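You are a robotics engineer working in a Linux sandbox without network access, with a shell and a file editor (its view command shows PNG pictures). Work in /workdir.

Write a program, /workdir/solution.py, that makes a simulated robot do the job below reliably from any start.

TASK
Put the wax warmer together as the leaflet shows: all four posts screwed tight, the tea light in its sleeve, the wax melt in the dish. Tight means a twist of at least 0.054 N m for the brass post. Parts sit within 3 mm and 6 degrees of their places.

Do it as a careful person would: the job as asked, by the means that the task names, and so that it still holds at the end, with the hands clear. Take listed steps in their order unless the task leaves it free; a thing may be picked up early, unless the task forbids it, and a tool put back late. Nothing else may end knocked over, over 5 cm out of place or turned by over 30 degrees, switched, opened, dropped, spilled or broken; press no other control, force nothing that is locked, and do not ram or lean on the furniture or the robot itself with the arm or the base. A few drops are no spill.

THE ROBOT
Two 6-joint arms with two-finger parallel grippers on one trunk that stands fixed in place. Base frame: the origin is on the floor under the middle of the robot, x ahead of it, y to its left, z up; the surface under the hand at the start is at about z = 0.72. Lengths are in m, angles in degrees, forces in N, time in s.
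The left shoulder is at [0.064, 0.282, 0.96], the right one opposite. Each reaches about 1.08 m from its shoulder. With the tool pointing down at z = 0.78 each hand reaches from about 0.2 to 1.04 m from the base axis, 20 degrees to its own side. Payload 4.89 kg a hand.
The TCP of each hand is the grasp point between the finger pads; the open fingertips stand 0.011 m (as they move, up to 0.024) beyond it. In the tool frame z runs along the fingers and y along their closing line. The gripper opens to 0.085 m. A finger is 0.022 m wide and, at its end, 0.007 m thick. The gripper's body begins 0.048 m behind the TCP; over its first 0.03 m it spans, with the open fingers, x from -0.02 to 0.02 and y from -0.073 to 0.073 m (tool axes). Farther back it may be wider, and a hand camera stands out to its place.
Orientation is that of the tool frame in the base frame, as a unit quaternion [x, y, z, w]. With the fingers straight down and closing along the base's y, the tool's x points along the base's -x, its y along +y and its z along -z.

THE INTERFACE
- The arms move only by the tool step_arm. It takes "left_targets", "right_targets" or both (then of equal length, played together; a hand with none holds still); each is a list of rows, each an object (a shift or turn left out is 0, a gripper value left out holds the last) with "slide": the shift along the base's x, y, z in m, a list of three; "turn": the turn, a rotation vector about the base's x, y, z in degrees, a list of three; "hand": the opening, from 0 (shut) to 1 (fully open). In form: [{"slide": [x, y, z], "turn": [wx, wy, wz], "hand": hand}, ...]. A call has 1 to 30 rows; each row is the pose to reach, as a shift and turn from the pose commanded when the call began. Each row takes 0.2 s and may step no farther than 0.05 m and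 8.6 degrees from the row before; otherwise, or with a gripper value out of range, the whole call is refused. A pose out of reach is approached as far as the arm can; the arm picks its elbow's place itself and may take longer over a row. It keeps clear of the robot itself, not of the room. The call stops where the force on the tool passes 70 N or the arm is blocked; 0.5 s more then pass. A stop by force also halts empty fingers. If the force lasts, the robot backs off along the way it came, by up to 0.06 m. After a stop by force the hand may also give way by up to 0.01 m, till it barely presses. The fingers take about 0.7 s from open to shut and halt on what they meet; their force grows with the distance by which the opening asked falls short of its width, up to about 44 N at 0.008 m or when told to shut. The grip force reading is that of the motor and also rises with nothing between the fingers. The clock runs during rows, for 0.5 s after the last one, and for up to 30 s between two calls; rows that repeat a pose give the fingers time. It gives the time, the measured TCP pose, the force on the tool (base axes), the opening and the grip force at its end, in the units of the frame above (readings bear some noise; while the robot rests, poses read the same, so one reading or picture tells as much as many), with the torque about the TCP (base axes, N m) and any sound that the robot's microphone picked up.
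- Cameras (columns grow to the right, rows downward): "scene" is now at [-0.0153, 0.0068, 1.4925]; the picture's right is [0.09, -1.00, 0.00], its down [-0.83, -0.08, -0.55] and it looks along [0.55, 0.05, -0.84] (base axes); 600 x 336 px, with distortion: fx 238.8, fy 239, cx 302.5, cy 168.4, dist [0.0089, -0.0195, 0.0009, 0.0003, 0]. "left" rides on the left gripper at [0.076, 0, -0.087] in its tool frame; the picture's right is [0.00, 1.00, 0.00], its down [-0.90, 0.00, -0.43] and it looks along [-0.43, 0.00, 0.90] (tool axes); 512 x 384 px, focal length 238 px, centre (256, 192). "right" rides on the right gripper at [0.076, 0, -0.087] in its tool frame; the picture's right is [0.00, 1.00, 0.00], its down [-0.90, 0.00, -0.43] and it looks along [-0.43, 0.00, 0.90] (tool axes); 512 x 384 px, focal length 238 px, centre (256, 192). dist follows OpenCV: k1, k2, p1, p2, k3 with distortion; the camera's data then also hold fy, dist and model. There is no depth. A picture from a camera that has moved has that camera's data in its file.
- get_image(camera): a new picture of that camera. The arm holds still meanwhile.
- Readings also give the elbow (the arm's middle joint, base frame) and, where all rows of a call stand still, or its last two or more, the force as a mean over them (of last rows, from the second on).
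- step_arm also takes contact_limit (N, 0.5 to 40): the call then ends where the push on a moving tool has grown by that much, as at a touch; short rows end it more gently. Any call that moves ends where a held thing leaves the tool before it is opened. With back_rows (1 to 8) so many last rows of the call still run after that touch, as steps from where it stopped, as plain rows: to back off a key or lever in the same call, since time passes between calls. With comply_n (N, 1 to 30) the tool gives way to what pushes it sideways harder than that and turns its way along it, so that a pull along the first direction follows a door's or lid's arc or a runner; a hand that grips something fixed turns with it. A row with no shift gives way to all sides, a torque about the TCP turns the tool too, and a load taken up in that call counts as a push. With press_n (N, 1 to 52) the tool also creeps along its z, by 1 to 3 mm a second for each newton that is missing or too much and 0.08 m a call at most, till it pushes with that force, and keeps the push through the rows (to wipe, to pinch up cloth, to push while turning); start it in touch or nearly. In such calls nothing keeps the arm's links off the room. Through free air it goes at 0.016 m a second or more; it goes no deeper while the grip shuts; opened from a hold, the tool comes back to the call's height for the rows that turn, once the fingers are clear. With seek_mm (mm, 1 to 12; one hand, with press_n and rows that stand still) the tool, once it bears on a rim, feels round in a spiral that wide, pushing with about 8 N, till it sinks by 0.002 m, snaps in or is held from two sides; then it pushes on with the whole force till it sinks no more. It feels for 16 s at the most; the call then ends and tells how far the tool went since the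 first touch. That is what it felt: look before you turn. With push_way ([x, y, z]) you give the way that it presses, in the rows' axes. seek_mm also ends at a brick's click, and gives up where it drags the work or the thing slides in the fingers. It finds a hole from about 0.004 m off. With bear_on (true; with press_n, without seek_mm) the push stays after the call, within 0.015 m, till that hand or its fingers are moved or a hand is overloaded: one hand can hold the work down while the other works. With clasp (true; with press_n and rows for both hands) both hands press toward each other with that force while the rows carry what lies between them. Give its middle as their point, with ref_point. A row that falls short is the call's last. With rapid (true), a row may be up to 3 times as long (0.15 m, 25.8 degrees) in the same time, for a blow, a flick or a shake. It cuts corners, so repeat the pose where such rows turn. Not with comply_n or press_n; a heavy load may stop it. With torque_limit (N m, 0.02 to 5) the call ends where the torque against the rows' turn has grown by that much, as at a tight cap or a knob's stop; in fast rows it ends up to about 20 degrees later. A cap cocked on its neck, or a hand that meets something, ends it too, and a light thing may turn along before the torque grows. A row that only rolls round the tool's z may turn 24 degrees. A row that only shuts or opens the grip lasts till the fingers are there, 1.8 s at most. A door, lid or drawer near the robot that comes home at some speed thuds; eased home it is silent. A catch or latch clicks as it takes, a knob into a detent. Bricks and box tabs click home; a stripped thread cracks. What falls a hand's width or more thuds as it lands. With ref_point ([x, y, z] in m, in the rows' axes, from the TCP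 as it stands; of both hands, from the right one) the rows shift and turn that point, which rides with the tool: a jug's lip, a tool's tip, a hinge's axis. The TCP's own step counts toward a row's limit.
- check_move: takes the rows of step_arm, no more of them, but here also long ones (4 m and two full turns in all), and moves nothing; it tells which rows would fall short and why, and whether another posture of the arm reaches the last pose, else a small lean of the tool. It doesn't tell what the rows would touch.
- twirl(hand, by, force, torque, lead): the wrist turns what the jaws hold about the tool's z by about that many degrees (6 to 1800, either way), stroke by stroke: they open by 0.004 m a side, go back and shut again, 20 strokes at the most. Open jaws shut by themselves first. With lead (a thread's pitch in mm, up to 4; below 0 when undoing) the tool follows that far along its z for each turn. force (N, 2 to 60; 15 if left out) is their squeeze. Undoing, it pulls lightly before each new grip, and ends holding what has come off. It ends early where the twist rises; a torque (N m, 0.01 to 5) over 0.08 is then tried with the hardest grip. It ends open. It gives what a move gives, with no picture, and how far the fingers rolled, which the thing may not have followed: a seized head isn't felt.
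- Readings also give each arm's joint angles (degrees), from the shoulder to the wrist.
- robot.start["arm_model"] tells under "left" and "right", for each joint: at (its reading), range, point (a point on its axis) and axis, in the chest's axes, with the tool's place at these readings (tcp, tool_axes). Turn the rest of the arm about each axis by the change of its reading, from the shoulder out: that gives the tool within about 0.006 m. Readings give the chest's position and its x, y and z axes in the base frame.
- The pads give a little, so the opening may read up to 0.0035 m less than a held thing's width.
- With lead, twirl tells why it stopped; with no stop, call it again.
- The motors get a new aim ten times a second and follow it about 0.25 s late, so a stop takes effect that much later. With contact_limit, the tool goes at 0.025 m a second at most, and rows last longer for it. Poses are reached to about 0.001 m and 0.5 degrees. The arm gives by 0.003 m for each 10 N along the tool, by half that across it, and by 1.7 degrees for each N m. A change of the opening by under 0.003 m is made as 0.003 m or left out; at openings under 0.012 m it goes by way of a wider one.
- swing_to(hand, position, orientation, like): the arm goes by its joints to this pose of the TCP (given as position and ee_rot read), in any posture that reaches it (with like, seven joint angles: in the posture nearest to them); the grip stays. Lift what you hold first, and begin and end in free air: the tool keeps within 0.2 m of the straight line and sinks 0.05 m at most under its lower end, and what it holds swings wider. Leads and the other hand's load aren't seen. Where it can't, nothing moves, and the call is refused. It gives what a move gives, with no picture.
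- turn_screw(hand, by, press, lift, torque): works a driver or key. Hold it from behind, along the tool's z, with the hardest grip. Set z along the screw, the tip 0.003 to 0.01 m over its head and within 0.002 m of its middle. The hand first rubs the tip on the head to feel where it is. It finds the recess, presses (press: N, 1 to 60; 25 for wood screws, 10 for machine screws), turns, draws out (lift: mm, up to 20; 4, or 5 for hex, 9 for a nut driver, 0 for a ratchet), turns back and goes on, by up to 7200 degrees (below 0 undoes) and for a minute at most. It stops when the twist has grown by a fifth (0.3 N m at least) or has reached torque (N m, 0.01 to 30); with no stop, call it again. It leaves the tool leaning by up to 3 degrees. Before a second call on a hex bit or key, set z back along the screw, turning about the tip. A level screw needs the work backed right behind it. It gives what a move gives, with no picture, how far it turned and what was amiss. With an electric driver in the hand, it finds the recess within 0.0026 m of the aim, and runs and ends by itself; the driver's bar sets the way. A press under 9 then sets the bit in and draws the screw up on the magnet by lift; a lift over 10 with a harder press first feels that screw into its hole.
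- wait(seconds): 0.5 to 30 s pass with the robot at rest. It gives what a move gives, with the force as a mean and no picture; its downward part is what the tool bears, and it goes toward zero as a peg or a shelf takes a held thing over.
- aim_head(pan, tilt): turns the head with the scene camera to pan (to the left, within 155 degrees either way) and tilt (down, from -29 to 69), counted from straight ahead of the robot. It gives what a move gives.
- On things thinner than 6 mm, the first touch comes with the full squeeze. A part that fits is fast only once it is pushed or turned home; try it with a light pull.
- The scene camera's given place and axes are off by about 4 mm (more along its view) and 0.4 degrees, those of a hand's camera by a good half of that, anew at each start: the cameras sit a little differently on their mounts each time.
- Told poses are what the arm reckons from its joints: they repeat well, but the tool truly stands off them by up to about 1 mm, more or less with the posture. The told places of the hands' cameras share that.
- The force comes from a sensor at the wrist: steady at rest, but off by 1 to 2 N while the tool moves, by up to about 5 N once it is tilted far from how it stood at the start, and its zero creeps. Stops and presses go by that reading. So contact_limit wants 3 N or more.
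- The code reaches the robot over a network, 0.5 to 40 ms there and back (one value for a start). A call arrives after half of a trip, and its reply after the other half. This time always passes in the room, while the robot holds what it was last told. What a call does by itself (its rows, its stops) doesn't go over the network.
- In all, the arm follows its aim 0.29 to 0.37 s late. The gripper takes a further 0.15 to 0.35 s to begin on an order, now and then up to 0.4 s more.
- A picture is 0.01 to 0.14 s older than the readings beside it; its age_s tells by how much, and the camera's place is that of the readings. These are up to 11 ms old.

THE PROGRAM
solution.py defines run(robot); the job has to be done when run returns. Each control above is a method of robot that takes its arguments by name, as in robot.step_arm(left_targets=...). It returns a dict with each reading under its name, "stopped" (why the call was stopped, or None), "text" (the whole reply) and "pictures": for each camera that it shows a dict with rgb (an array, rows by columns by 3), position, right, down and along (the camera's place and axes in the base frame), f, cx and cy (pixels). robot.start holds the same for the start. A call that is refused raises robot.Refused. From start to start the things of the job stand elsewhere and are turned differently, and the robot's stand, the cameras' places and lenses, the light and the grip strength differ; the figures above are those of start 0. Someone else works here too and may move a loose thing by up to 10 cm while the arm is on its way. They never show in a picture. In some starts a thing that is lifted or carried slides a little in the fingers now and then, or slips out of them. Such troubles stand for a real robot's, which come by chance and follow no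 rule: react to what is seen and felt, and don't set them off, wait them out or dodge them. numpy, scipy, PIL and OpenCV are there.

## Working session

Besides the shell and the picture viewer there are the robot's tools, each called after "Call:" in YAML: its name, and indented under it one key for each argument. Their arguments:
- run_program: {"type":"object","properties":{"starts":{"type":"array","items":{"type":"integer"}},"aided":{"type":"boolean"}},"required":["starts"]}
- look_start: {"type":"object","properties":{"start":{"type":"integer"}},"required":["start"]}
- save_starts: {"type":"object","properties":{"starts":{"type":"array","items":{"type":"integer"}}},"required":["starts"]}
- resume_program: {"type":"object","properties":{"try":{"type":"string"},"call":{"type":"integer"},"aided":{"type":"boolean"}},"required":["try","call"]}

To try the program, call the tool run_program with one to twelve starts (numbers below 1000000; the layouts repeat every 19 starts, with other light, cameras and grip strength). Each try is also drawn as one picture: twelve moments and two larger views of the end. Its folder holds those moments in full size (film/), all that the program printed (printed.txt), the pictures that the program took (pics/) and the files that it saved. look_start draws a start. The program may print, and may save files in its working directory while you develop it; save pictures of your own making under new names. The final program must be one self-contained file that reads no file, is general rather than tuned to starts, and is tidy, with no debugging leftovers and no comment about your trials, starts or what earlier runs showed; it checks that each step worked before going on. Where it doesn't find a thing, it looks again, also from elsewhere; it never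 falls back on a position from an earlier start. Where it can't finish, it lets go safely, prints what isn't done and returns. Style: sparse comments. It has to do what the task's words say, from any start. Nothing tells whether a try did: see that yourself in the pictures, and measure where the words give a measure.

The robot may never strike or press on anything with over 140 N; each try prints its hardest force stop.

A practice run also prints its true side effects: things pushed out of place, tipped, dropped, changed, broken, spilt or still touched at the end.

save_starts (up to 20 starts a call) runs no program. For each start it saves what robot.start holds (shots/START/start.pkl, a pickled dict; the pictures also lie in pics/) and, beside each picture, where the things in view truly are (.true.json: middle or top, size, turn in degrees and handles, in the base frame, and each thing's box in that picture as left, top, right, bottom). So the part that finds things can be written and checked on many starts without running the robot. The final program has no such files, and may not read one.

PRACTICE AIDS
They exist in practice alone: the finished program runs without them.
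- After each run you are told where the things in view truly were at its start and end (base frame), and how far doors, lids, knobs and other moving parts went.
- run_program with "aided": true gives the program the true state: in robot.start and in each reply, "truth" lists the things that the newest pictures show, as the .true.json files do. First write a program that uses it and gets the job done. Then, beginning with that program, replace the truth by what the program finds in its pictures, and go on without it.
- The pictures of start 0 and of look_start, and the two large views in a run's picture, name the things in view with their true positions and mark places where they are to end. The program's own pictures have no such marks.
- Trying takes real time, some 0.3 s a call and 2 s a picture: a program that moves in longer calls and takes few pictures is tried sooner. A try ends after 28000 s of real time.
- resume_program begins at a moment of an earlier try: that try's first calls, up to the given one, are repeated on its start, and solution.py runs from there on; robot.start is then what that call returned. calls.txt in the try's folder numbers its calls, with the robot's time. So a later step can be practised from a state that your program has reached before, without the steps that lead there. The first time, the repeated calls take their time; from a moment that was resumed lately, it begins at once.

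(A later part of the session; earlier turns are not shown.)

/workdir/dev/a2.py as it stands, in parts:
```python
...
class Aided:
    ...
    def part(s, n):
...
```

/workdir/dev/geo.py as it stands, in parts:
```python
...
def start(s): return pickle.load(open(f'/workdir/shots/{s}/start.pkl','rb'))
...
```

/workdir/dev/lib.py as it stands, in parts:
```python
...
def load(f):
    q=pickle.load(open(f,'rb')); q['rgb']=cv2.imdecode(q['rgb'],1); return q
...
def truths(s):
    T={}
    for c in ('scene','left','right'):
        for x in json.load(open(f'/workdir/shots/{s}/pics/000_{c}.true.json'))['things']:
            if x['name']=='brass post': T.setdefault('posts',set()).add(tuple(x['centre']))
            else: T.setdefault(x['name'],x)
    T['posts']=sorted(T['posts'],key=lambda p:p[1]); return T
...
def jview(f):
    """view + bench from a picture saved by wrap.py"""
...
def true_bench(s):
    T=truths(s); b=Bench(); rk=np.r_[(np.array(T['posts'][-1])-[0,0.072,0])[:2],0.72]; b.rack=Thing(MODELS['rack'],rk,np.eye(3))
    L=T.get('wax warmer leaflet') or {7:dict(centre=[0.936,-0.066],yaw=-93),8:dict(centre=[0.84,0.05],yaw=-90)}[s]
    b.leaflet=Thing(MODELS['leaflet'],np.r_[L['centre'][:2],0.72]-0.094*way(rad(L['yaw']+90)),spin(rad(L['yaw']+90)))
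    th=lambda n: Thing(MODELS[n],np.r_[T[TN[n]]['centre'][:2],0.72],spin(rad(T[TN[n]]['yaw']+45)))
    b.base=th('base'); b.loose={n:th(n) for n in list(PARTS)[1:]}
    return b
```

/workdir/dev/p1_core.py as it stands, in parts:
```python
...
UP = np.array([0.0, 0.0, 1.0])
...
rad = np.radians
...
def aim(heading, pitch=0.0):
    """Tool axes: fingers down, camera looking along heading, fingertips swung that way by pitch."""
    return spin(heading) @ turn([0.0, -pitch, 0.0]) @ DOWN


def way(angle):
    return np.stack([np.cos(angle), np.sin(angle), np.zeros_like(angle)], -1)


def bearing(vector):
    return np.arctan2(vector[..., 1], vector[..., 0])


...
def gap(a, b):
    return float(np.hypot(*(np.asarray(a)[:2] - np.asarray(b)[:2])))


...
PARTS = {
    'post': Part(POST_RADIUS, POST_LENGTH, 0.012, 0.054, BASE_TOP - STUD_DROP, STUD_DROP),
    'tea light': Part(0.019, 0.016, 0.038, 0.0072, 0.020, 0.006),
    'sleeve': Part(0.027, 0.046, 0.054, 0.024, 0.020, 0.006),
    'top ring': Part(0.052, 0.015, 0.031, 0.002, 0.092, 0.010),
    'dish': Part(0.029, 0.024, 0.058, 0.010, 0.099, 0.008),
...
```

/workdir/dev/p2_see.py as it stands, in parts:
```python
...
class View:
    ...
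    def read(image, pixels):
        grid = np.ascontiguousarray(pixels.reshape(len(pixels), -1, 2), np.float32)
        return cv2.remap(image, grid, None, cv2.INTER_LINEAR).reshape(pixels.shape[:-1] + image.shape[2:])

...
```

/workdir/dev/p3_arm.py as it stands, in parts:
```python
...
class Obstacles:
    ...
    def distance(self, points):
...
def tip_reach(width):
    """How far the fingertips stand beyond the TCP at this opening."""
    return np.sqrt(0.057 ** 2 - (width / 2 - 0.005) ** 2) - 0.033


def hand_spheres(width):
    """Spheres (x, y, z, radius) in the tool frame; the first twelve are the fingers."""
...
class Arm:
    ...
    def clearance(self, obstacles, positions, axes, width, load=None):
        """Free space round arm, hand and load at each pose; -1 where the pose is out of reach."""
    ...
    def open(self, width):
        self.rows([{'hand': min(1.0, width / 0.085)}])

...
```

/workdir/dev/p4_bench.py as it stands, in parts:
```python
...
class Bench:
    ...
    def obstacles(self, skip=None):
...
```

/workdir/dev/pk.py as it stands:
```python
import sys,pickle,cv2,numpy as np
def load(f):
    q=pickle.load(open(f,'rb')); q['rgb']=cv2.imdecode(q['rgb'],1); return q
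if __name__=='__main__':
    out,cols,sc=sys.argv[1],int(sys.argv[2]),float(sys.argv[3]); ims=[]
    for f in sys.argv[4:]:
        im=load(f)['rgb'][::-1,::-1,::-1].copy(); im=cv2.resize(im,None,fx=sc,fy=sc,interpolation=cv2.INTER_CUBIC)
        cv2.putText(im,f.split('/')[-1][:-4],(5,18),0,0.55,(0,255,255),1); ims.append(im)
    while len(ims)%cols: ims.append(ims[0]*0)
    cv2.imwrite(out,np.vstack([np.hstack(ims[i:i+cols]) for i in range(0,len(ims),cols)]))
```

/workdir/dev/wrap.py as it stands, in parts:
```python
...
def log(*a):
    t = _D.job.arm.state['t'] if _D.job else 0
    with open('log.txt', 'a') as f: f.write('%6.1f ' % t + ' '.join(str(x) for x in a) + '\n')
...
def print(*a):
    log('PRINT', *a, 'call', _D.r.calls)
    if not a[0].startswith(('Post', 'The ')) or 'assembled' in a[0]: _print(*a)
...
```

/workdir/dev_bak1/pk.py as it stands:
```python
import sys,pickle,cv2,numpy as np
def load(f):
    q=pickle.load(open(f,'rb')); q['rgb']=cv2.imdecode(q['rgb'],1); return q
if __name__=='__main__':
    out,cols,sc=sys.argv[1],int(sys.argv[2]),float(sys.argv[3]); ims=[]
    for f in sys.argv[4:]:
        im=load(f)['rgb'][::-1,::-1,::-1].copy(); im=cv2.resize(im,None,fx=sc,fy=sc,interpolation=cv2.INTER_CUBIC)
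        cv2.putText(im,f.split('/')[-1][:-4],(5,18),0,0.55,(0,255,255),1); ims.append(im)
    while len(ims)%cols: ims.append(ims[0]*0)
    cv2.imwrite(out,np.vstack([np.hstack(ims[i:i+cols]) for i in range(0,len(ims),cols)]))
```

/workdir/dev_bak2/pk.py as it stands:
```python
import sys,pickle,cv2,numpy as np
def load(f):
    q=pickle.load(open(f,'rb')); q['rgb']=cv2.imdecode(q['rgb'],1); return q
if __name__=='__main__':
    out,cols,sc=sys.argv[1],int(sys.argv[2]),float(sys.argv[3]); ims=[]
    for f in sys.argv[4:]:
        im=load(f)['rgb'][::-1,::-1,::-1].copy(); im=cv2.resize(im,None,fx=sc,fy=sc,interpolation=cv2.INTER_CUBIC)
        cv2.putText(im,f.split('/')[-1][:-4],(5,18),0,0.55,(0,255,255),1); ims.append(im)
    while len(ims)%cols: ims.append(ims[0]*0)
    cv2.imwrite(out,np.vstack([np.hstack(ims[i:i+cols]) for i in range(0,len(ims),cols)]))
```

```bash
cd /workdir; cat > /tmp/l.py <<'E'
exec(open('/workdir/dev/lib.py').read())
for s in sorted(int(x) for x in os.listdir('/workdir/shots')):
    d=pickle.load(open(f'/workdir/shots/{s}/start.pkl','rb'))
    try: rk=np.array(truths(s)['posts'][-1][:2])-[0,0.072]
    except: rk=np.zeros(2)
    rel=np.array(d['left_position'][:2])-rk
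    if rel[1]>0.04 or s==49: print(s,s%19,d['left_position'],'rack',rk,'rel',rel.round(3),d['left_joint angles'])
E
python3 /tmp/l.py; python3 -c "
import cv2,numpy as np
a=cv2.resize(cv2.imread('/workdir/shots/49/pics/000_scene.png'),None,fx=1.6,fy=1.6); b=cv2.resize(cv2.imread('/workdir/shots/49/pics/000_left.png'),None,fx=1.4,fy=1.4)
h=min(len(a),len(b)); cv2.imwrite('/tmp/a.png',np.hstack([a[:h],b[:h]]))"
```

```text
3 3 [0.3997, 0.2552, 0.9936] rack [0.64 0.21] rel [-0.24  0.04] [5.1, -15.8, 0.0, 125.7, 109.9, 90.1, 5.1]
4 4 [0.3825, 0.2806, 1.0654] rack [0.59 0.21] rel [-0.21  0.07] [0.9, -22.9, 0.0, 119.3, 96.5, 89.9, 0.9]
5 5 [0.3726, 0.293, 1.0239] rack [0.64 0.21] rel [-0.27  0.08] [-1.3, -24.1, 0.0, 126.2, 102.1, 90.0, -1.3]
7 7 [0.4897, 0.3825, 1.0539] rack [0.79 0.21] rel [-0.3   0.17] [-13.1, -9.9, 0.0, 112.1, 102.1, 90.0, -13.2]
10 10 [0.3809, 0.2826, 0.9718] rack [0.74 0.21] rel [-0.36  0.07] [0.6, -19.4, 0.0, 131.4, 112.0, 90.0, 0.5]
11 11 [0.4255, 0.3647, 0.9865] rack [0.64 0.32] rel [-0.21  0.05] [-12.7, -16.7, 0.0, 127.4, 110.7, 90.0, -12.7]
12 12 [0.4254, 0.3648, 0.9616] rack [0.64 0.32] rel [-0.21  0.05] [-12.7, -15.1, 0.0, 130.2, 115.1, 90.0, -12.7]
13 13 [0.5137, 0.3696, 1.0515] rack [0.69 0.27] rel [-0.18  0.1 ] [-10.8, -6.2, 0.0, 109.3, 103.1, 90.0, -10.8]
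15 15 [0.4978, 0.3406, 1.0278] rack [0.69 0.27] rel [-0.19  0.08] [-7.3, -6.9, 0.0, 113.6, 106.6, 90.0, -7.3]
16 16 [0.377, 0.2877, 1.0058] rack [0.69 0.21] rel [-0.31  0.07] [-0.3, -22.3, 0.0, 127.9, 105.6, 90.0, -0.3]
17 17 [0.4171, 0.3758, 1.0302] rack [0.59 0.32] rel [-0.17  0.06] [-15.0, -20.6, 0.0, 123.2, 102.7, 89.8, -14.9]
18 18 [0.3035, 0.3654, 0.971] rack [0.59 0.32] rel [-0.29  0.05] [-19.8, -40.4, 0.0, 140.8, 100.5, 90.1, -19.8]
20 1 [0.3693, 0.633, 0.9836] rack [0.64 0.27] rel [-0.27  0.37] [-55.5, -15.5, 0.0, 127.1, 111.5, 90.0, -55.5]
31 12 [0.3786, 0.4133, 1.0017] rack [0.64 0.32] rel [-0.26  0.1 ] [-23.7, -26.7, 0.0, 130.9, 104.2, 90.0, -23.7]
32 13 [0.4686, 0.3075, 0.9899] rack [0.69 0.27] rel [-0.22  0.04] [-3.1, -8.2, 0.0, 120.5, 112.3, 90.0, -3.0]
35 16 [0.4472, 0.3374, 1.0258] rack [0.69 0.21] rel [-0.24  0.12] [-7.7, -14.4, 0.0, 119.8, 105.5, 90.1, -7.7]
37 18 [0.4101, 0.3823, 0.9673] rack [0.59 0.32] rel [-0.18  0.07] [-16.2, -18.5, 0.0, 131.6, 113.1, 90.0, -16.3]
38 0 [0.3399, 0.3302, 1.0509] rack [0.59 0.27] rel [-0.25  0.07] [-9.4, -32.7, 0.0, 126.3, 93.5, 90.0, -9.4]
40 2 [0.3851, 0.2779, 1.0019] rack [0.64 0.21] rel [-0.26  0.06] [1.4, -20.2, 0.0, 127.3, 107.1, 90.0, 1.4]
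41 3 [0.3812, 0.2824, 1.0005] rack [0.64 0.21] rel [-0.26  0.07] [0.6, -21.0, 0.0, 128.0, 107.0, 90.0, 0.7]
42 4 [0.3859, 0.2757, 0.963] rack [0.59 0.21] rel [-0.2   0.06] [1.8, -17.5, 0.0, 131.6, 114.1, 90.0, 1.8]
43 5 [0.3813, 0.2818, 1.0374] rack [0.64 0.21] rel [-0.26  0.07] [0.7, -22.4, 0.0, 123.2, 100.7, 90.0, 0.7]
45 7 [0.468, 0.3083, 0.9714] rack [0.79 0.21] rel [-0.32  0.09] [-3.2, -7.1, 0.0, 122.5, 115.4, 90.0, -3.2]
46 8 [0.2922, 0.5416, 0.9773] rack [0.69 0.27] rel [-0.4   0.28] [-58.4, -37.5, 0.0, 139.0, 101.4, 90.0, -58.4]
48 10 [0.4642, 0.3142, 0.9841] rack [0.74 0.21] rel [-0.28  0.1 ] [-4.1, -8.8, 0.0, 122.0, 113.2, 90.0, -4.0]
49 11 [0.478, 0.4354, 0.995] rack [0.64 0.32] rel [-0.16  0.12] [-20.8, -9.3, 0.0, 120.6, 111.2, 90.0, -20.6]
62 5 [0.3965, 0.2619, 1.0387] rack [0.64 0.21] rel [-0.24  0.05] [4.1, -18.8, 0.0, 120.8, 102.0, 90.0, 4.2]
63 6 [0.4495, 0.3347, 1.01] rack [0.64 0.27] rel [-0.19  0.07] [-7.3, -13.2, 0.0, 121.3, 108.2, 90.0, -7.3]
64 7 [0.4735, 0.3009, 0.9754] rack [0.79 0.21] rel [-0.32  0.09] [-2.1, -6.3, 0.0, 121.2, 114.9, 89.9, -2.1]
66 9 [0.235, 0.568, 0.9871] rack [0.64 0.21] rel [-0.41  0.35] [-76.1, -45.9, 0.0, 139.8, 93.8, 90.0, -76.1]
67 10 [0.4889, 0.2737, 1.0395] rack [0.74 0.21] rel [-0.25  0.06] [1.6, -6.2, 0.0, 111.1, 104.9, 90.0, 1.6]
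68 11 [0.39, 0.4027, 1.0246] rack [0.64 0.32] rel [-0.25  0.09] [-21.0, -25.4, 0.0, 126.7, 101.2, 90.0, -21.0]
69 12 [0.4704, 0.4436, 0.9907] rack [0.64 0.32] rel [-0.17  0.13] [-22.4, -10.2, 0.0, 122.0, 111.8, 90.0, -22.4]
70 13 [0.445, 0.3395, 1.0229] rack [0.69 0.27] rel [-0.24  0.07] [-8.1, -14.7, 0.0, 120.4, 105.8, 90.0, -8.2]
71 14 [0.2901, 0.2583, 1.0252] rack [0.59 0.21] rel [-0.3   0.04] [6.6, -34.9, 0.0, 130.9, 96.1, 90.0, 6.6]
73 16 [0.3913, 0.2677, 1.0046] rack [0.69 0.21] rel [-0.3   0.05] [3.1, -18.5, 0.0, 125.8, 107.2, 90.0, 3.1]
76 0 [0.3405, 0.3299, 0.9909] rack [0.59 0.27] rel [-0.25  0.07] [-9.3, -31.0, 0.0, 134.5, 103.6, 90.0, -9.4]
77 1 [0.366, 0.6334, 0.9775] rack [0.64 0.27] rel [-0.27  0.37] [-56.0, -15.5, 0.0, 128.0, 112.4, 90.0, -56.0]
79 3 [0.3935, 0.2653, 1.02] rack [0.64 0.21] rel [-0.25  0.05] [3.5, -18.8, 0.0, 123.6, 104.9, 90.0, 3.5]
87 11 [0.4231, 0.3674, 1.0245] rack [0.64 0.32] rel [-0.22  0.05] [-13.2, -19.1, 0.0, 123.1, 104.0, 90.0, -13.2]
```

View /tmp/a.png

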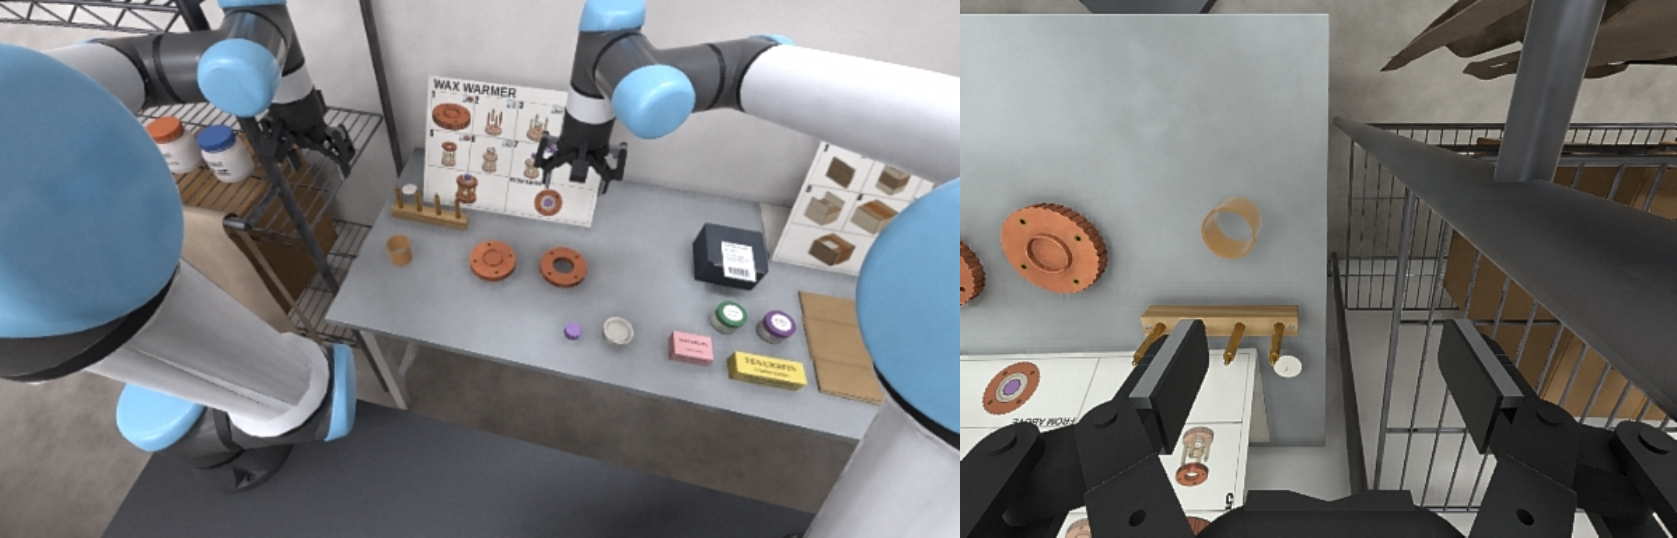

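```bash
cd /workdir; cat > /tmp/g.py <<'E'
exec(open('/workdir/dev/mo.py').read().split("if __name__")[0])
class R: pass
v,b=jview('runs/022_start49/019_pick_sight_again.pkl')
r=R(); r.start=v.q['state']
print(b.leaflet.position,np.degrees(b.leaflet.yaw),b.rack.position)
T=b.loose['tea light']; part=PARTS['tea light']
for side in ('right','left'):
  arm=Arm(r,side)
  for drop in ([],['sleeve'],['sleeve','base']):
    bb=copy(b); bb.loose={k:t for k,t in b.loose.items() if k not in drop}
    if 'base' in drop: bb.base=None
    ob=bb.obstacles('tea light'); res=[]
    for pitch in list(np.arange(0,66,2.5))+list(-np.arange(2.5,66,2.5)):
        hs=np.arange(0,360,2.5); F=np.array([aim(rad(h),rad(pitch)) for h in hs])
        P=T.position+(part.tips+0.008)*UP+(0.008-tip_reach(part.grip))*F[:,:,2]
        room=np.min([arm.clearance(ob,P+h*UP,F,0.047,load=np.zeros((0,4))) for h in (0,0.025,0.055)],axis=0)
        k=room.argmax(); res.append((round(room[k]*1000,1),pitch,hs[k]))
    print(side,drop,[tuple(map(float,x)) for x in sorted(res)[::-1][:6]])
E
python3 /tmp/g.py;  python3 dev/pk.py /tmp/a.png 2 1.6 runs/022_start49/019*.pkl runs/022_start49/021*.pkl
```

```text
[0.7  0.14 0.72] 0.0 [0.64 0.32 0.72]
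right [] [(-6.3, 40.0, 32.5), (-7.5, 42.5, 35.0), (-8.6, -42.5, 210.0), (-11.0, 37.5, 37.5), (-14.8, 45.0, 37.5), (-19.6, -37.5, 242.5)]
right ['sleeve'] [(-6.3, 40.0, 32.5), (-7.5, 42.5, 35.0), (-8.6, -42.5, 210.0), (-11.0, 37.5, 37.5), (-14.8, 45.0, 37.5), (-19.6, -37.5, 242.5)]
right ['sleeve', 'base'] [(1.3, 47.5, 25.0), (1.3, -47.5, 205.0), (1.1, 50.0, 25.0), (1.1, -50.0, 205.0), (0.9, -52.5, 205.0), (0.6, -55.0, 205.0)]
left [] [(-5.5, 52.5, 35.0), (-5.5, -52.5, 215.0), (-6.2, 50.0, 35.0), (-6.2, -50.0, 215.0), (-8.2, 47.5, 37.5), (-8.2, -47.5, 217.5)]
left ['sleeve'] [(-5.5, 52.5, 35.0), (-5.5, -52.5, 215.0), (-6.1, -55.0, 212.5), (-6.2, 50.0, 35.0), (-6.2, -50.0, 215.0), (-7.7, -57.5, 212.5)]
left ['sleeve', 'base'] [(-5.5, 52.5, 35.0), (-5.5, -52.5, 215.0), (-6.1, -55.0, 212.5), (-6.2, 50.0, 35.0), (-6.2, -50.0, 215.0), (-7.7, -57.5, 212.5)]
```

View /tmp/a.png

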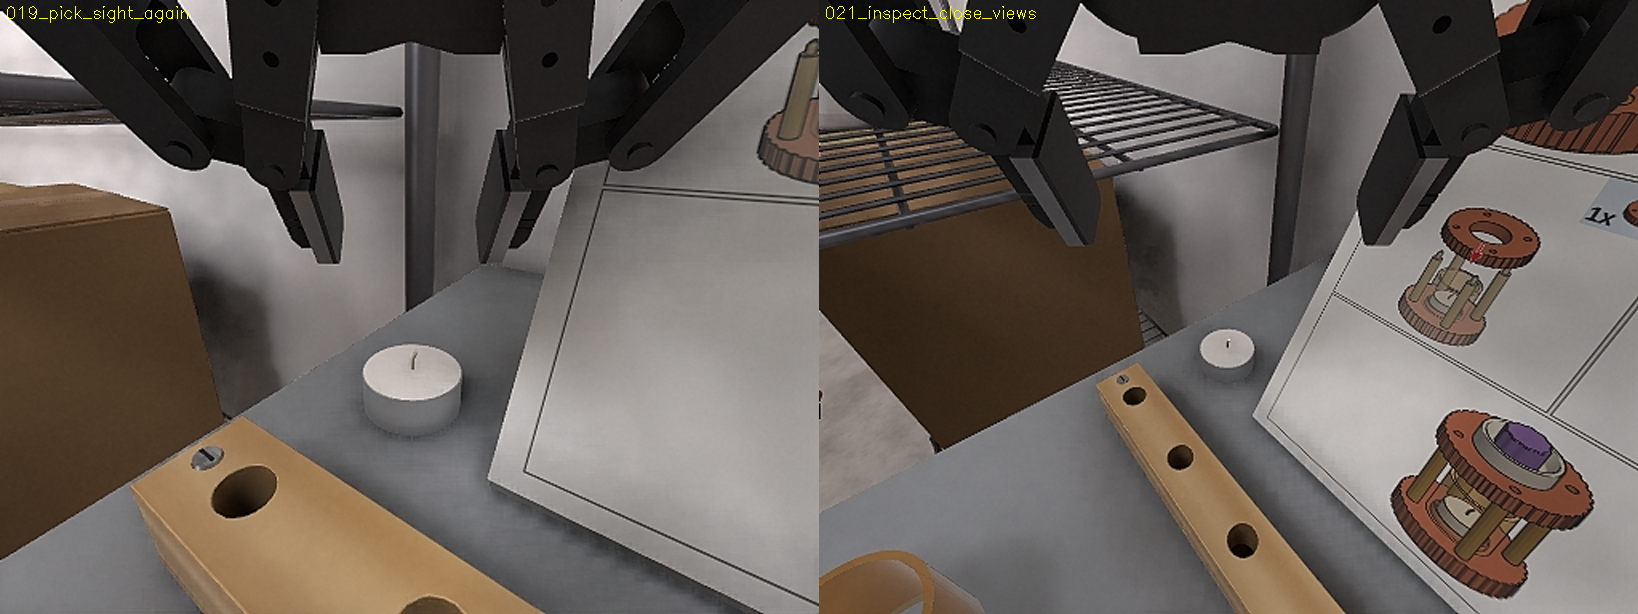

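```bash
cd /workdir; cat > /tmp/g.py <<'E'
exec(open('/workdir/dev/mo.py').read().split("if __name__")[0])
class R: pass
v,b=jview('runs/022_start49/019_pick_sight_again.pkl')
r=R(); r.start=v.q['state']; arm=Arm(r,'right')
tb=true_bench(49); print(tb.leaflet.position*1000, b.leaflet.position*1000); b.leaflet=tb.leaflet; b.rack=tb.rack
T=b.loose['tea light']; part=PARTS['tea light']; ob=b.obstacles('tea light')
F=aim(rad(35),rad(40)); P=T.position+(part.tips+0.008)*UP+(0.008-tip_reach(part.grip))*F[:,2]
for h in (0,0.0215,0.04,0.055):
    S=hand_spheres(0.047); d=ob.distance(P+h*UP+S[:,:3]@F.T)-S[:,3]; print(h,d.min().round(4),S[d.argmin()]*1000)
def bestroom(pos,w=0.047,back=0):
    res=[]
    for pitch in np.arange(25,61,2.5):
        hs=np.arange(0,90,2.5); F=np.array([aim(rad(h),rad(pitch)) for h in hs])
        P=pos+(part.tips+0.008)*UP+(0.008-tip_reach(part.grip))*F[:,:,2]-back*way(rad(hs))
        room=np.min([arm.clearance(ob,P+h*UP,F,w,load=np.zeros((0,4))) for h in (0,0.025,0.055)],axis=0)
        k=room.argmax(); res.append((round(room[k]*1000),pitch,hs[k]))
    return max(res)
print(bestroom(T.position),bestroom(T.position,0.044,0.005))
for x in (0.72,0.71,0.70,0.69,0.68):
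    print(x,['%d/%d/%d'%bestroom(np.array([x,y,b.floor])) for y in (0.38,0.39,0.40,0.41,0.42)])
E
python3 /tmp/g.py
```

```text
[698.06 140.72 720.  ] [703.91 142.8  719.96]
0 -0.0181 [ -9.   -47.5  -28.09  12.  ]
0.0215 -0.0101 [ -9.   -47.5  -28.09  12.  ]
0.04 -0.0017 [ -9.   -47.5  -28.09  12.  ]
0.055 0.0051 [ -9.   -47.5  -28.09  12.  ]
(-15, np.float64(42.5), np.float64(30.0)) (-9, np.float64(42.5), np.float64(25.0))
0.72 ['-14/42/20', '-16/42/27', '-17/45/32', '-13/45/40', '-23/47/57']
0.71 ['-11/42/17', '-6/40/25', '-10/42/30', '-11/40/47', '-12/45/45']
0.7 ['-9/42/15', '-1/40/22', '0/40/27', '-2/40/35', '-1/40/47']
0.69 ['-4/37/17', '-1/35/22', '1/37/27', '3/35/40', '3/37/45']
0.68 ['-4/27/25', '-5/35/17', '0/32/30', '4/32/40', '4/37/40']
```

```bash
cd /workdir; for r in 51 55 61; do echo == $r; grep -B14 -E "tight: 0.0[67]" runs/022_start$r/log.txt | grep -E "turn|tight" | awk '/turn/{printf "%s/%s/%s ", $7,$9,($5=="True"?"S":"")} /tight/{print $0}' ; done; echo; grep -B16 "met nothing" runs/022_start52/log.txt runs/022_start57/log.txt | cut -d- -f2- | cut -c1-170; sed -n '/Post 2 is/,/did not close/p' runs/022_start59/log.txt | cut -c1-170
```

```text
== 51
54/-0.08/S 52/0.08/ 49/0.07/ 46/0.08/ 43/0.09/ 40/0.07/ 37/0.08/ 34/0.09/ 31/0.07/ 28/0.06/ 25/0.09/ 22/0.1/ 19/0.08/  154.0 PRINT Post 1 is tight: 0.070 N m. call 79
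60/-0.09/S 58/0.02/ 55/0.03/ 52/0.05/ 49/0.07/ 46/0.05/ 43/0.06/ 40/0.03/ 37/0.07/ 33/0.07/ 30/0.05/ 27/0.04/ 24/-0.02/  544.1 PRINT Post 4 is tight: 0.064 N m. call 297
== 55
62/-0.05/S 59/0.03/ 57/0.05/ 54/0.07/ 51/0.06/ 48/0.08/ 45/0.08/ 42/0.08/ 39/0.06/ 36/0.07/ 33/0.06/ 30/0.09/ 27/0.11/  151.4 PRINT Post 1 is tight: 0.074 N m. call 79
194/-0.07/S 192/0.06/ 189/0.06/ 186/0.06/ 183/0.05/ 180/0.07/ 177/0.08/ 174/0.09/ 171/0.08/ 168/0.06/ 165/0.07/ 162/0.07/ 159/0.09/  554.2 PRINT Post 3 is tight: 0.066 N m. call 309
== 61
53/-0.09/S 51/0.04/ 48/0.07/ 45/0.07/ 42/0.07/ 39/0.06/ 36/0.1/ 33/0.1/ 30/0.08/ 27/0.06/ 24/0.06/ 21/0.08/ 18/0.09/  279.2 PRINT Post 2 is tight: 0.070 N m. call 145

 404.9    turn 2 -3 False h 59 M 0.08 z 0.8036 [-1.2, -1.3, 7.6]
 406.0    turn 2 -3 False h 56 M 0.1 z 0.8036 [-1.6, -1.7, 9.6]
 407.0    turn 2 -3 False h 53 M 0.11 z 0.8036 [-0.6, -0.9, 7.1]
 407.0 PRINT Post 3 is tight: 0.092 N m. call 219
 409.8 best room 0.027 tool [ 4.  4. -9.] heading 45 
 409.8 plan_grasp post at [-5.7 -5.7 75.8] pitch 30 w 0.028 room 0.027 
 412.6 pic 15 pick_sight_again call 223
 412.6 sight_again post s0.00 [588.9 287.3 723.1] tilt 0.0 err [-1.1  0.3 -0.4] true tilt 0 
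 417.8 touch (False, array([ 0.3, -0.1, -0.2]), [-1.1, -0.4, 0.0], 0.0295) 
 419.0 close (0.0115, 42.8) 
 420.8 pick post 
 420.8 best room 0.028 tool [ 5. -1. -9.] heading -11 
 424.3 pic 16 place_sight_warmer call 230
 424.3 sight base s0.69 [398.5  77.3 719.6] tilt 0.0 err [-0.5  0.3 -0.4] true tilt 0 yaw -0 
 428.9 touch (False, array([46.5, 33.8, 99.2]), [-0.6, 0.5, -0.4], 0.0115) 
 436.3 touch (False, array([ 45.7,  33.8, 126.4]), [-0.7, 0.3, -0.5], 0.0115) 
runs/022_start52/log.txt: 436.3 PRINT Trouble: the post met nothing. call 242
-
 400.0    turn 2 -3 False h 56 M 0.09 z 0.8065 [-0.3, -1.6, 8.4]
 401.0    turn 2 -3 False h 53 M 0.14 z 0.8064 [0.1, -1.6, 8.1]
 402.1    turn 2 -3 False h 50 M 0.17 z 0.8064 [0.0, -1.9, 8.1]
 402.1 PRINT Post 3 is tight: 0.107 N m. call 200
 404.7 best room 0.027 tool [ 4.  4. -9.] heading 45 
 404.7 plan_grasp post at [-5.7 -5.7 75.8] pitch 30 w 0.028 room 0.027 
 407.7 pic 15 pick_sight_again call 204
 407.7 sight_again post s0.00 [589.7 337.  723. ] tilt 0.0 err [-0.3 -0.  -0.5] true tilt 0 
 415.5 touch (False, array([-0.4, -0.4, -0.1]), [1.7, -0.5, 1.8], 0.0297) 
 420.6 close (0.012, 43.6) 
 422.4 pick post 
 422.4 best room 0.028 tool [ 5. -0. -9.] heading -2 
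 426.3 pic 16 place_sight_warmer call 216
 426.3 sight base s0.59 [436.1  95.3 718.7] tilt 0.0 err [ 1.1 -0.7 -1.3] true tilt 0 yaw 1 
 435.0 touch (False, array([12.1, 10.1, 99.3]), [-1.3, -1.2, 0.2], 0.0117) 
 441.1 touch (False, array([ 12.1,  10.1, 126.8]), [-1.3, -1.2, 0.7], 0.0117) 
runs/022_start57/log.txt: 441.1 PRINT Trouble: the post met nothing. call 227
 266.6 PRINT Post 2 is tight: 0.093 N m. call 138
 269.3 best room 0.027 tool [ 2.  5. -9.] heading 70 
 269.3 plan_grasp post at [-5.7 -5.7 75.8] pitch 30 w 0.028 room 0.027 
 272.5 pic 12 pick_sight_again call 142
 272.5 sight_again post s0.00 [639.7 238.5 722.8] tilt 0.0 err [-0.3 -0.5 -0.7] true tilt 0 
 280.4 touch (False, array([0.1, 0.4, 0.4]), [-0.6, 0.2, -0.8], 0.0269) 
 285.7 close (0.0119, 32.7) 
 287.5 pick post 
 287.5 best room 0.030 tool [ 5. -0. -9.] heading 0 
 291.4 pic 13 place_sight_warmer call 154
 291.4 sight base s0.69 [507.3   2.7 719.2] tilt 0.0 err [ 0.3 -0.3 -0.8] true tilt 0 yaw 0 
 298.3 touch (True, array([-0.5,  0.8,  2.3]), [1.3, -0.3, 1.2], 0.0119) 
 304.0 touch (True, array([ 0.5, -0.9, 17.8]), [1.0, 0.9, 1.0], 0.0119) 
 308.1 stir [-0.1  0.  -0.2] [1.8, -0.1, 1.2]
 315.4 touch (True, array([-0. , -0.1, 17.3]), [1.2, -0.3, 1.5], 0.0119) 
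 319.5 stir [-0.6  0.1 -0.2] [1.4, 0.0, 1.4]
 327.0 touch (True, array([ 0.3,  0.2, 17. ]), [1.6, 0.7, 1.3], 0.0119) 
 331.1 stir [-0.1 -0.2 -0.3] [0.5, -0.7, 1.8]
 338.5 touch (True, array([-0. ,  0.6, 16.4]), [1.6, 0.0, 1.6], 0.0119) 
 342.6 stir [-0.2 -0.5 -0.3] [0.9, 0.1, 0.8]
 349.8 touch (True, array([-0.2, -0.1, 16.1]), [1.3, 0.7, 1.5], 0.0119) 
 353.9 stir [-0.5 -0.1 -0.4] [0.5, -0.5, 3.6]
 361.2 touch (True, array([-0.1,  0.4, 15.6]), [1.5, 0.2, 1.9], 0.0119) 
 365.3 stir [-0.1 -0.7 -0.1] [-0.2, 0.6, 3.1]
 368.8 place 1 
 376.7 pic 14 tighten_sight_warmer call 199
 376.7 sight base s0.63 [507.2   2.3 719.3] tilt 0.0 err [-0.8 -0.7 -0.7] true tilt 0 yaw -0 
 383.6 touch (False, array([ 0.1, -0.4, -0.1]), [0.5, -0.7, 0.6], 0.0301) 
 394.9 close (0.0, 26.0) 
 394.9 PRINT Trouble: the fingers did not close on the post. call 213
```

```bash
cd /workdir; sed -n '/sleeve is in/,/does not go in/p' runs/022_start53/log.txt | cut -c1-170 | grep -v survey; python3 dev/pk.py /tmp/a.png 3 1.25 runs/022_start59/013*.pkl runs/022_start59/010*.pkl $(ls runs/022_start53/*place_sight*.pkl | sed -n 7,8p) runs/022_start57/016*.pkl runs/022_start52/016*.pkl; python3 - <<'E'
import sys; sys.path.insert(0,'/workdir/dev')
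from pk import load
import glob
for f in glob.glob('/workdir/runs/022_start5[27]/016*.pkl'): print(load(f)['state']['text'])
E
```

```text
 640.5 PRINT The sleeve is in its place, 0.5 mm off. call 319
 643.6 pic 32 fit_part_locate call 321
 643.6 make_room False 
 643.6 best room 0.034 tool [ -0.   0. -10.] heading 27 
 643.6 plan_grasp top ring at [-25.7  25.7  25. ] pitch 0 w 0.047 room 0.034 
 646.7 pic 33 pick_sight_again call 323
 646.7    truth moved top ring [0.64, -0.095, 0.727] [0.647, -0.018, 0.728] 117.0 115.0 tilt 0
 646.7 sight top ring s0.85 [645.7 -25.5 719.4] tilt 0.0 err [-1.3 -7.5 -1.1] true tilt 0 yaw 1 
 646.7 sight_again top ring s0.85 [645.7 -25.5 719.4] tilt 0.0 err [-1.3 -7.5 -1.1] true tilt 0 yaw 1 
 646.7 best room 0.034 tool [  0.   0. -10.] heading -64 
 646.7 plan_grasp top ring at [-25.7  25.7  25. ] pitch 0 w 0.047 room 0.034 
 653.8 pic 34 pick_sight_again call 325
 653.8 sight top ring s0.82 [646.6 -17.9 719.2] tilt 0.0 err [-0.4  0.1 -0.3] true tilt 0 yaw 0 
 653.8 sight_again top ring s0.82 [646.6 -17.9 719.2] tilt 0.0 err [-0.4  0.1 -0.3] true tilt 0 yaw 0 
 661.9 touch (False, array([ 0.2,  0.3, -0.4]), [-0.4, 0.3, 0.6], 0.0472) 
 668.0 close (0.0307, 22.8) 
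 669.9 pick top ring 
 669.9 best room 0.016 tool [ -0.   0. -10.] heading -74 
 673.8 pic 35 place_sight_warmer call 337
 673.8    truth moved top ring [0.647, -0.018, 0.727] [0.466, -0.045, 0.851] 115.0 103.0 tilt 0
 673.8 sight base s0.70 [454.4  -4.4 719. ] tilt 0.0 err [ 0.4  0.6 -1. ] true tilt 0 yaw -0 
 678.5 touch (False, array([ 0.1,  0.1, -0.1]), [0.6, 0.3, -0.8], 0.0307) 
 682.8 touch (True, array([-0.1,  0.2, 19.4]), [0.0, 0.2, -0.7], 0.0307) 
 686.9 stir [-0.1 -0.1 -1. ] [0.8, 0.4, 0.3]
 695.2 touch (True, array([ 0.2,  0.2, 19.9]), [0.4, 0.5, 0.0], 0.0307) 
 699.3 stir [-0.5 -0.4 -0.4] [0.7, 0.4, 2.5]
 705.1 touch (True, array([ 0.4,  0.1, 20.2]), [-0.2, -0.2, 0.7], 0.0307) 
 709.2 stir [-0.4 -0.3  0. ] [-0.4, 0.1, 0.5]
 717.9 touch (True, array([-0.2, -0.3, 18.5]), [0.1, 0.3, -0.9], 0.0307) 
 722.0 stir [ 0.3  0.5 -0.7] [1.4, 1.0, 2.8]
 730.3 touch (True, array([-0.1, -0. , 20.2]), [0.1, 0.3, 0.9], 0.0307) 
 734.4 stir [ 0.3  0.1 -0.1] [0.7, 0.8, 2.2]
 742.8 touch (True, array([ 1.1,  0.3, 19.9]), [1.0, 0.3, 0.4], 0.0307) 
 746.9 stir [-0.8 -0.5  0.1] [-1.2, 0.1, 0.7]
 753.5 touch (True, array([ 0.2,  0.2, 23.2]), [-0.1, 0.3, 0.1], 0.0304) 
 757.6 stir [-0.4 -0.3 -0.2] [-0.1, -0.6, 3.3]
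 765.8 touch (True, array([ 0.1, -0.1, 23.1]), [0.3, 0.5, -1.4], 0.0304) 
 769.9 stir [-0.7 -0.2  0. ] [-0.3, 0.3, 1.0]
 777.2 touch (True, array([ 0.6,  0.2, 23.3]), [0.2, -0.3, -1.0], 0.0304) 
 781.3 stir [-0.4  0.3  0.1] [-0.5, -0.1, 1.2]
 789.9 touch (True, array([ 0.8,  0.6, 22.8]), [0.3, 0.0, 0.7], 0.0304) 
 794.0 stir [-0.9  0.4  0. ] [-1.3, 0.8, 2.9]
 795.6 PRINT Trouble: the top ring does not go in. call 395
t: 424.3
left_position: [0.2201, 0.2201, 1.13]
left_ee_rot: [0.0, 1.0, 0.0, 0.0]
left_ft_force: [-0.6, -0.4, 0.7]
left_moment: [0.05, -0.07, -0.01]
left_gripper_width: 0.0851
left_finger_force: 0.1
left_joint angles: [19.7, -38.6, 0.0, 116.8, 78.2, 89.9, 19.7]
left_elbow: [-0.1921, 0.5031, 1.292]
right_position: [0.4012, 0.1303, 0.934]
right_ee_rot: [0.005, 0.971, -0.005, 0.24]
right_ft_force: [-0.6, 0.4, -0.9]
right_moment: [-0.04, -0.04, -0.04]
right_gripper_width: 0.0115
right_finger_force: 42.7
right_joint angles: [54.6, 23.6, 0.0, 102.3, 142.2, 112.8, 51.9]
right_elbow: [0.1529, -0.2771, 1.35]
right hand out of reach, approached as far as the arm can: row 14 (row 14: the arm would meet the other arm; short by 0.006 m and 1.0 degrees)
right joints allow a turn about the tool's z of: [120.0, -220.0]
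chest position: [0.0, 0.0, 0.9599]
chest axes: [[1.0, 0.0, 0.0], [0.0, 1.0, -0.0001], [0.0, 0.0001, 1.0]]
head pan, tilt: [-2.6, 56.2]
t: 426.3
left_position: [0.2201, 0.2199, 1.1299]
left_ee_rot: [0.0, 1.0, 0.0, 0.0]
left_ft_force: [0.7, -1.0, -0.7]
left_moment: [0.13, 0.11, 0.0]
left_gripper_width: 0.0852
left_finger_force: 0.0
left_joint angles: [19.7, -38.6, 0.0, 116.9, 78.2, 90.0, 19.7]
left_elbow: [-0.1919, 0.5029, 1.2921]
right_position: [0.4008, 0.1181, 0.9348]
right_ee_rot: [0.002, 0.966, -0.005, 0.258]
right_ft_force: [-1.4, -1.5, 0.4]
right_moment: [0.12, -0.06, 0.17]
right_gripper_width: 0.0117
right_finger_force: 43.9
right_joint angles: [54.5, 22.4, 0.0, 105.1, 145.5, 114.3, 50.9]
right_elbow: [0.1479, -0.2841, 1.353]
right hand out of reach, approached as far as the arm can: row 16 (row 16: the arm would meet the other arm; short by 0.012 m and 2.0 degrees)
right joints allow a turn about the tool's z of: [120.0, -220.0]
chest position: [0.0001, 0.0001, 0.9598]
chest axes: [[1.0, 0.0, 0.0], [0.0, 1.0, 0.0001], [0.0, -0.0001, 1.0]]
head pan, tilt: [5.8, 55.1]
```

View /tmp/a.png

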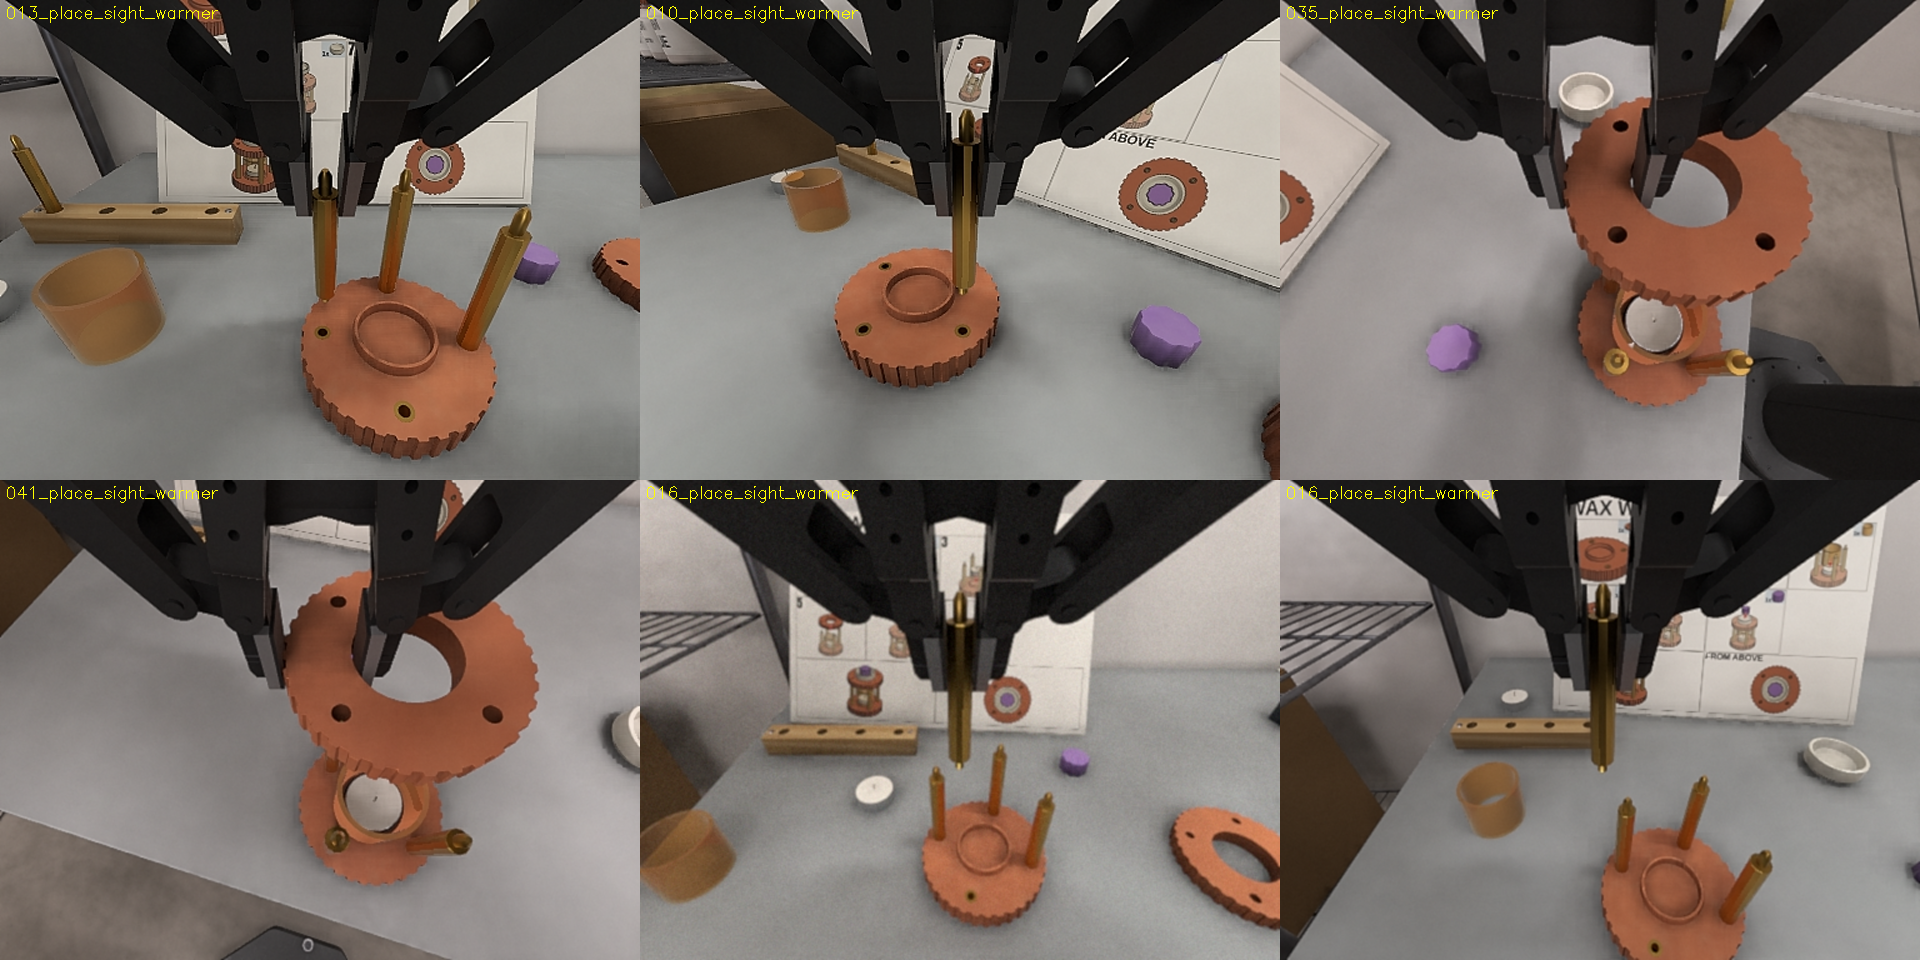

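```bash
cd /workdir; cat > /tmp/t.py <<'E'
exec(open('/workdir/dev/lib.py').read())
for d in sys.argv[1:]:
    print(d, [l.split()[6] for l in open(d+'/log.txt') if 'is tight' in l], [l.split()[-1] for l in open(d+'/log.txt') if ' close ' in l][:4])
    for f in sorted(glob.glob(d+'/*.pkl')):
        if 'sight_warmer' in f or 'locate' in f:
            q=load(f); b=[t for t in q['truth'] if t['name']=='warmer base']
            if not b: continue
            b=b[0]; P=[t for t in q['truth'] if t['name']=='brass post' and gap(t['centre'],b['centre'])<0.045]
            print('  ',f.split('/')[-1][:9],b['centre'][:2],b['yaw'],[(round(np.degrees(bearing(np.array(t['centre'])-b['centre']))-b['yaw'])%360,t['centre'][2],round(t['yaw']-b['yaw'])%360) for t in P])
            if 'fit_part' in f: break
E
python3 /tmp/t.py runs/022_start51 runs/022_start55 runs/022_start54; sed -n '/Post 3 is/,/Post 4 is/p' runs/022_start51/log.txt | grep turn | cut -c1-90
```

```text
runs/022_start51 ['0.070', '0.087', '0.087', '0.064'] ['23.8)', '23.4)', '23.6)', '24.0)']
   007_place [0.542, 0.106] 93.0 [(231, 0.812, 155)]
   008_tight [0.542, 0.106] 94.0 [(225, 0.781, 154)]
   010_place [0.543, 0.106] 92.0 [(41, 0.811, 142), (225, 0.778, 155)]
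   011_tight [0.543, 0.106] 92.0 [(45, 0.781, 140), (225, 0.778, 155)]
   013_place [0.542, 0.106] 92.0 [(138, 0.811, 150), (45, 0.778, 142), (225, 0.778, 155)]
   014_tight [0.542, 0.106] 92.0 [(135, 0.781, 150), (44, 0.778, 142), (225, 0.778, 155)]
   016_place [0.539, 0.103] 86.0 [(319, 0.812, 326), (135, 0.778, 150), (46, 0.778, 143), (225, 0.778, 155)]
   017_tight [0.539, 0.103] 86.0 [(316, 0.781, 320), (135, 0.778, 150), (46, 0.778, 143), (225, 0.778, 155)]
   018_fit_p [0.539, 0.104] 86.0 [(315, 0.778, 320), (136, 0.778, 150), (46, 0.778, 142), (224, 0.778, 155)]
runs/022_start55 ['0.074', '0.117', '0.066', '0.088'] ['23.2)', '22.9)', '22.7)', '22.9)']
   007_place [0.515, 0.117] 176.0 [(231, 0.811, 75)]
   008_tight [0.515, 0.119] 175.0 [(225, 0.781, 76)]
   010_place [0.515, 0.119] 174.0 [(142, 0.811, 81), (226, 0.778, 82)]
   011_tight [0.515, 0.119] 176.0 [(135, 0.781, 79), (224, 0.778, 81)]
   013_place [0.587, 0.097] 68.0 [(135, 0.778, 80), (226, 0.778, 82)]
   014_place [0.587, 0.097] 68.0 [(308, 0.811, 30), (135, 0.778, 80), (226, 0.778, 82)]
   015_tight [0.587, 0.097] 68.0 [(315, 0.781, 30), (135, 0.778, 80), (226, 0.778, 82)]
   017_place [0.588, 0.098] 68.0 [(49, 0.811, 16), (315, 0.778, 30), (134, 0.778, 80), (225, 0.778, 82)]
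   018_tight [0.588, 0.098] 68.0 [(45, 0.781, 15), (316, 0.778, 30), (135, 0.778, 80), (225, 0.778, 82)]
   019_fit_p [0.588, 0.099] 68.0 [(46, 0.778, 19), (314, 0.778, 30), (135, 0.778, 79), (224, 0.778, 81)]
runs/022_start54 ['0.087', '0.088', '0.090', '0.087'] ['34.9)', '34.6)', '34.5)', '35.0)']
   007_place [0.655, 0.055] -160.0 [(142, 0.812, 55)]
   008_tight [0.655, 0.055] -160.0 [(135, 0.781, 55)]
   010_place [0.656, 0.055] -159.0 [(49, 0.811, 25), (135, 0.778, 56)]
   011_tight [0.655, 0.055] -159.0 [(45, 0.781, 25), (136, 0.778, 56)]
   013_place [0.655, 0.056] -159.0 [(216, 0.811, 340), (46, 0.778, 25), (134, 0.778, 56)]
   014_tight [0.655, 0.055] -159.0 [(224, 0.781, 341), (45, 0.778, 25), (136, 0.778, 56)]
   016_place [0.656, 0.056] -160.0 [(315, 0.811, 22), (226, 0.778, 341), (45, 0.778, 25), (135, 0.778, 57)]
   017_tight [0.656, 0.056] -160.0 [(317, 0.781, 21), (226, 0.778, 341), (45, 0.778, 25), (135, 0.778, 57)]
   018_fit_p [0.656, 0.056] -161.0 [(316, 0.778, 22), (226, 0.778, 341), (44, 0.778, 25), (136, 0.778, 57)]
 488.9    turn 14 -322.0 False h -123 M -0.01 z 0.8157 [1.6, -0.4, 3.8]
 499.7    turn 14 -322.0 False h -123 M -0.01 z 0.8125 [-0.8, -1.9, 4.1]
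 510.0    turn 14 -322.0 False h -123 M -0.01 z 0.8093 [-1.1, -1.3, 5.6]
 520.9    turn 14 -322.0 False h -123 M -0.01 z 0.8057 [-1.9, -2.3, 6.3]
 531.8    turn 29 -319.0 True h 60 M -0.09 z 0.8030 [0.1, -1.3, 0.1]
 532.8    turn 2 -3 False h 58 M 0.02 z 0.8029 [-2.3, -3.2, 9.9]
 533.8    turn 2 -3 False h 55 M 0.03 z 0.8029 [-2.2, -2.9, 7.8]
 534.9    turn 2 -3 False h 52 M 0.05 z 0.8029 [-2.1, -2.4, 8.6]
 535.9    turn 2 -3 False h 49 M 0.07 z 0.8029 [-2.3, -2.1, 6.9]
 536.9    turn 2 -3 False h 46 M 0.05 z 0.8028 [-2.2, -2.0, 7.6]
 537.9    turn 2 -3 False h 43 M 0.06 z 0.8028 [-2.2, -2.3, 8.3]
 539.0    turn 2 -3 False h 40 M 0.03 z 0.8028 [-2.9, -2.5, 7.7]
 540.0    turn 2 -3 False h 37 M 0.07 z 0.8028 [-2.3, -1.7, 7.4]
 541.0    turn 2 -3 False h 33 M 0.07 z 0.8028 [0.9, -1.5, 7.4]
 542.0    turn 2 -3 False h 30 M 0.05 z 0.8027 [-0.3, -2.1, 9.7]
 543.1    turn 2 -3 False h 27 M 0.04 z 0.8026 [-0.1, -2.1, 7.7]
 544.1    turn 2 -3 False h 24 M -0.02 z 0.8025 [0.5, -1.8, 5.8]
```

```bash
cd /workdir; grep -n -E " (53[0-4])\.[0-9] s" runs/022_start51/calls.txt; cat > solution.py <<'E'
import numpy as np
def run(robot):
    def seq(n,**k):
        o=[]
        for _ in range(n):
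            r=robot.step_arm(right_targets=[{'turn':[0,0,-3]}]*2,**k); o.append(r['right_moment'][2])
        print(k,np.round(np.mean(o[2:]),3),o,r['right_position'],r['right_ft_force'])
    seq(12,press_n=8,bear_on=True)
    seq(12,press_n=3,bear_on=True)
    seq(12,press_n=1,bear_on=True)
    seq(12,press_n=14,bear_on=True)
    robot.step_arm(right_targets=[{'hand':0.3}]*3)
    print(np.mean([robot.wait(seconds=0.5)['right_moment'][2] for _ in range(12)]))
    robot.get_image(camera='right')
E
```

```text
285:285 531.8 s step_arm
286:286 532.8 s step_arm
287:287 533.8 s step_arm
288:288 534.9 s step_arm
```

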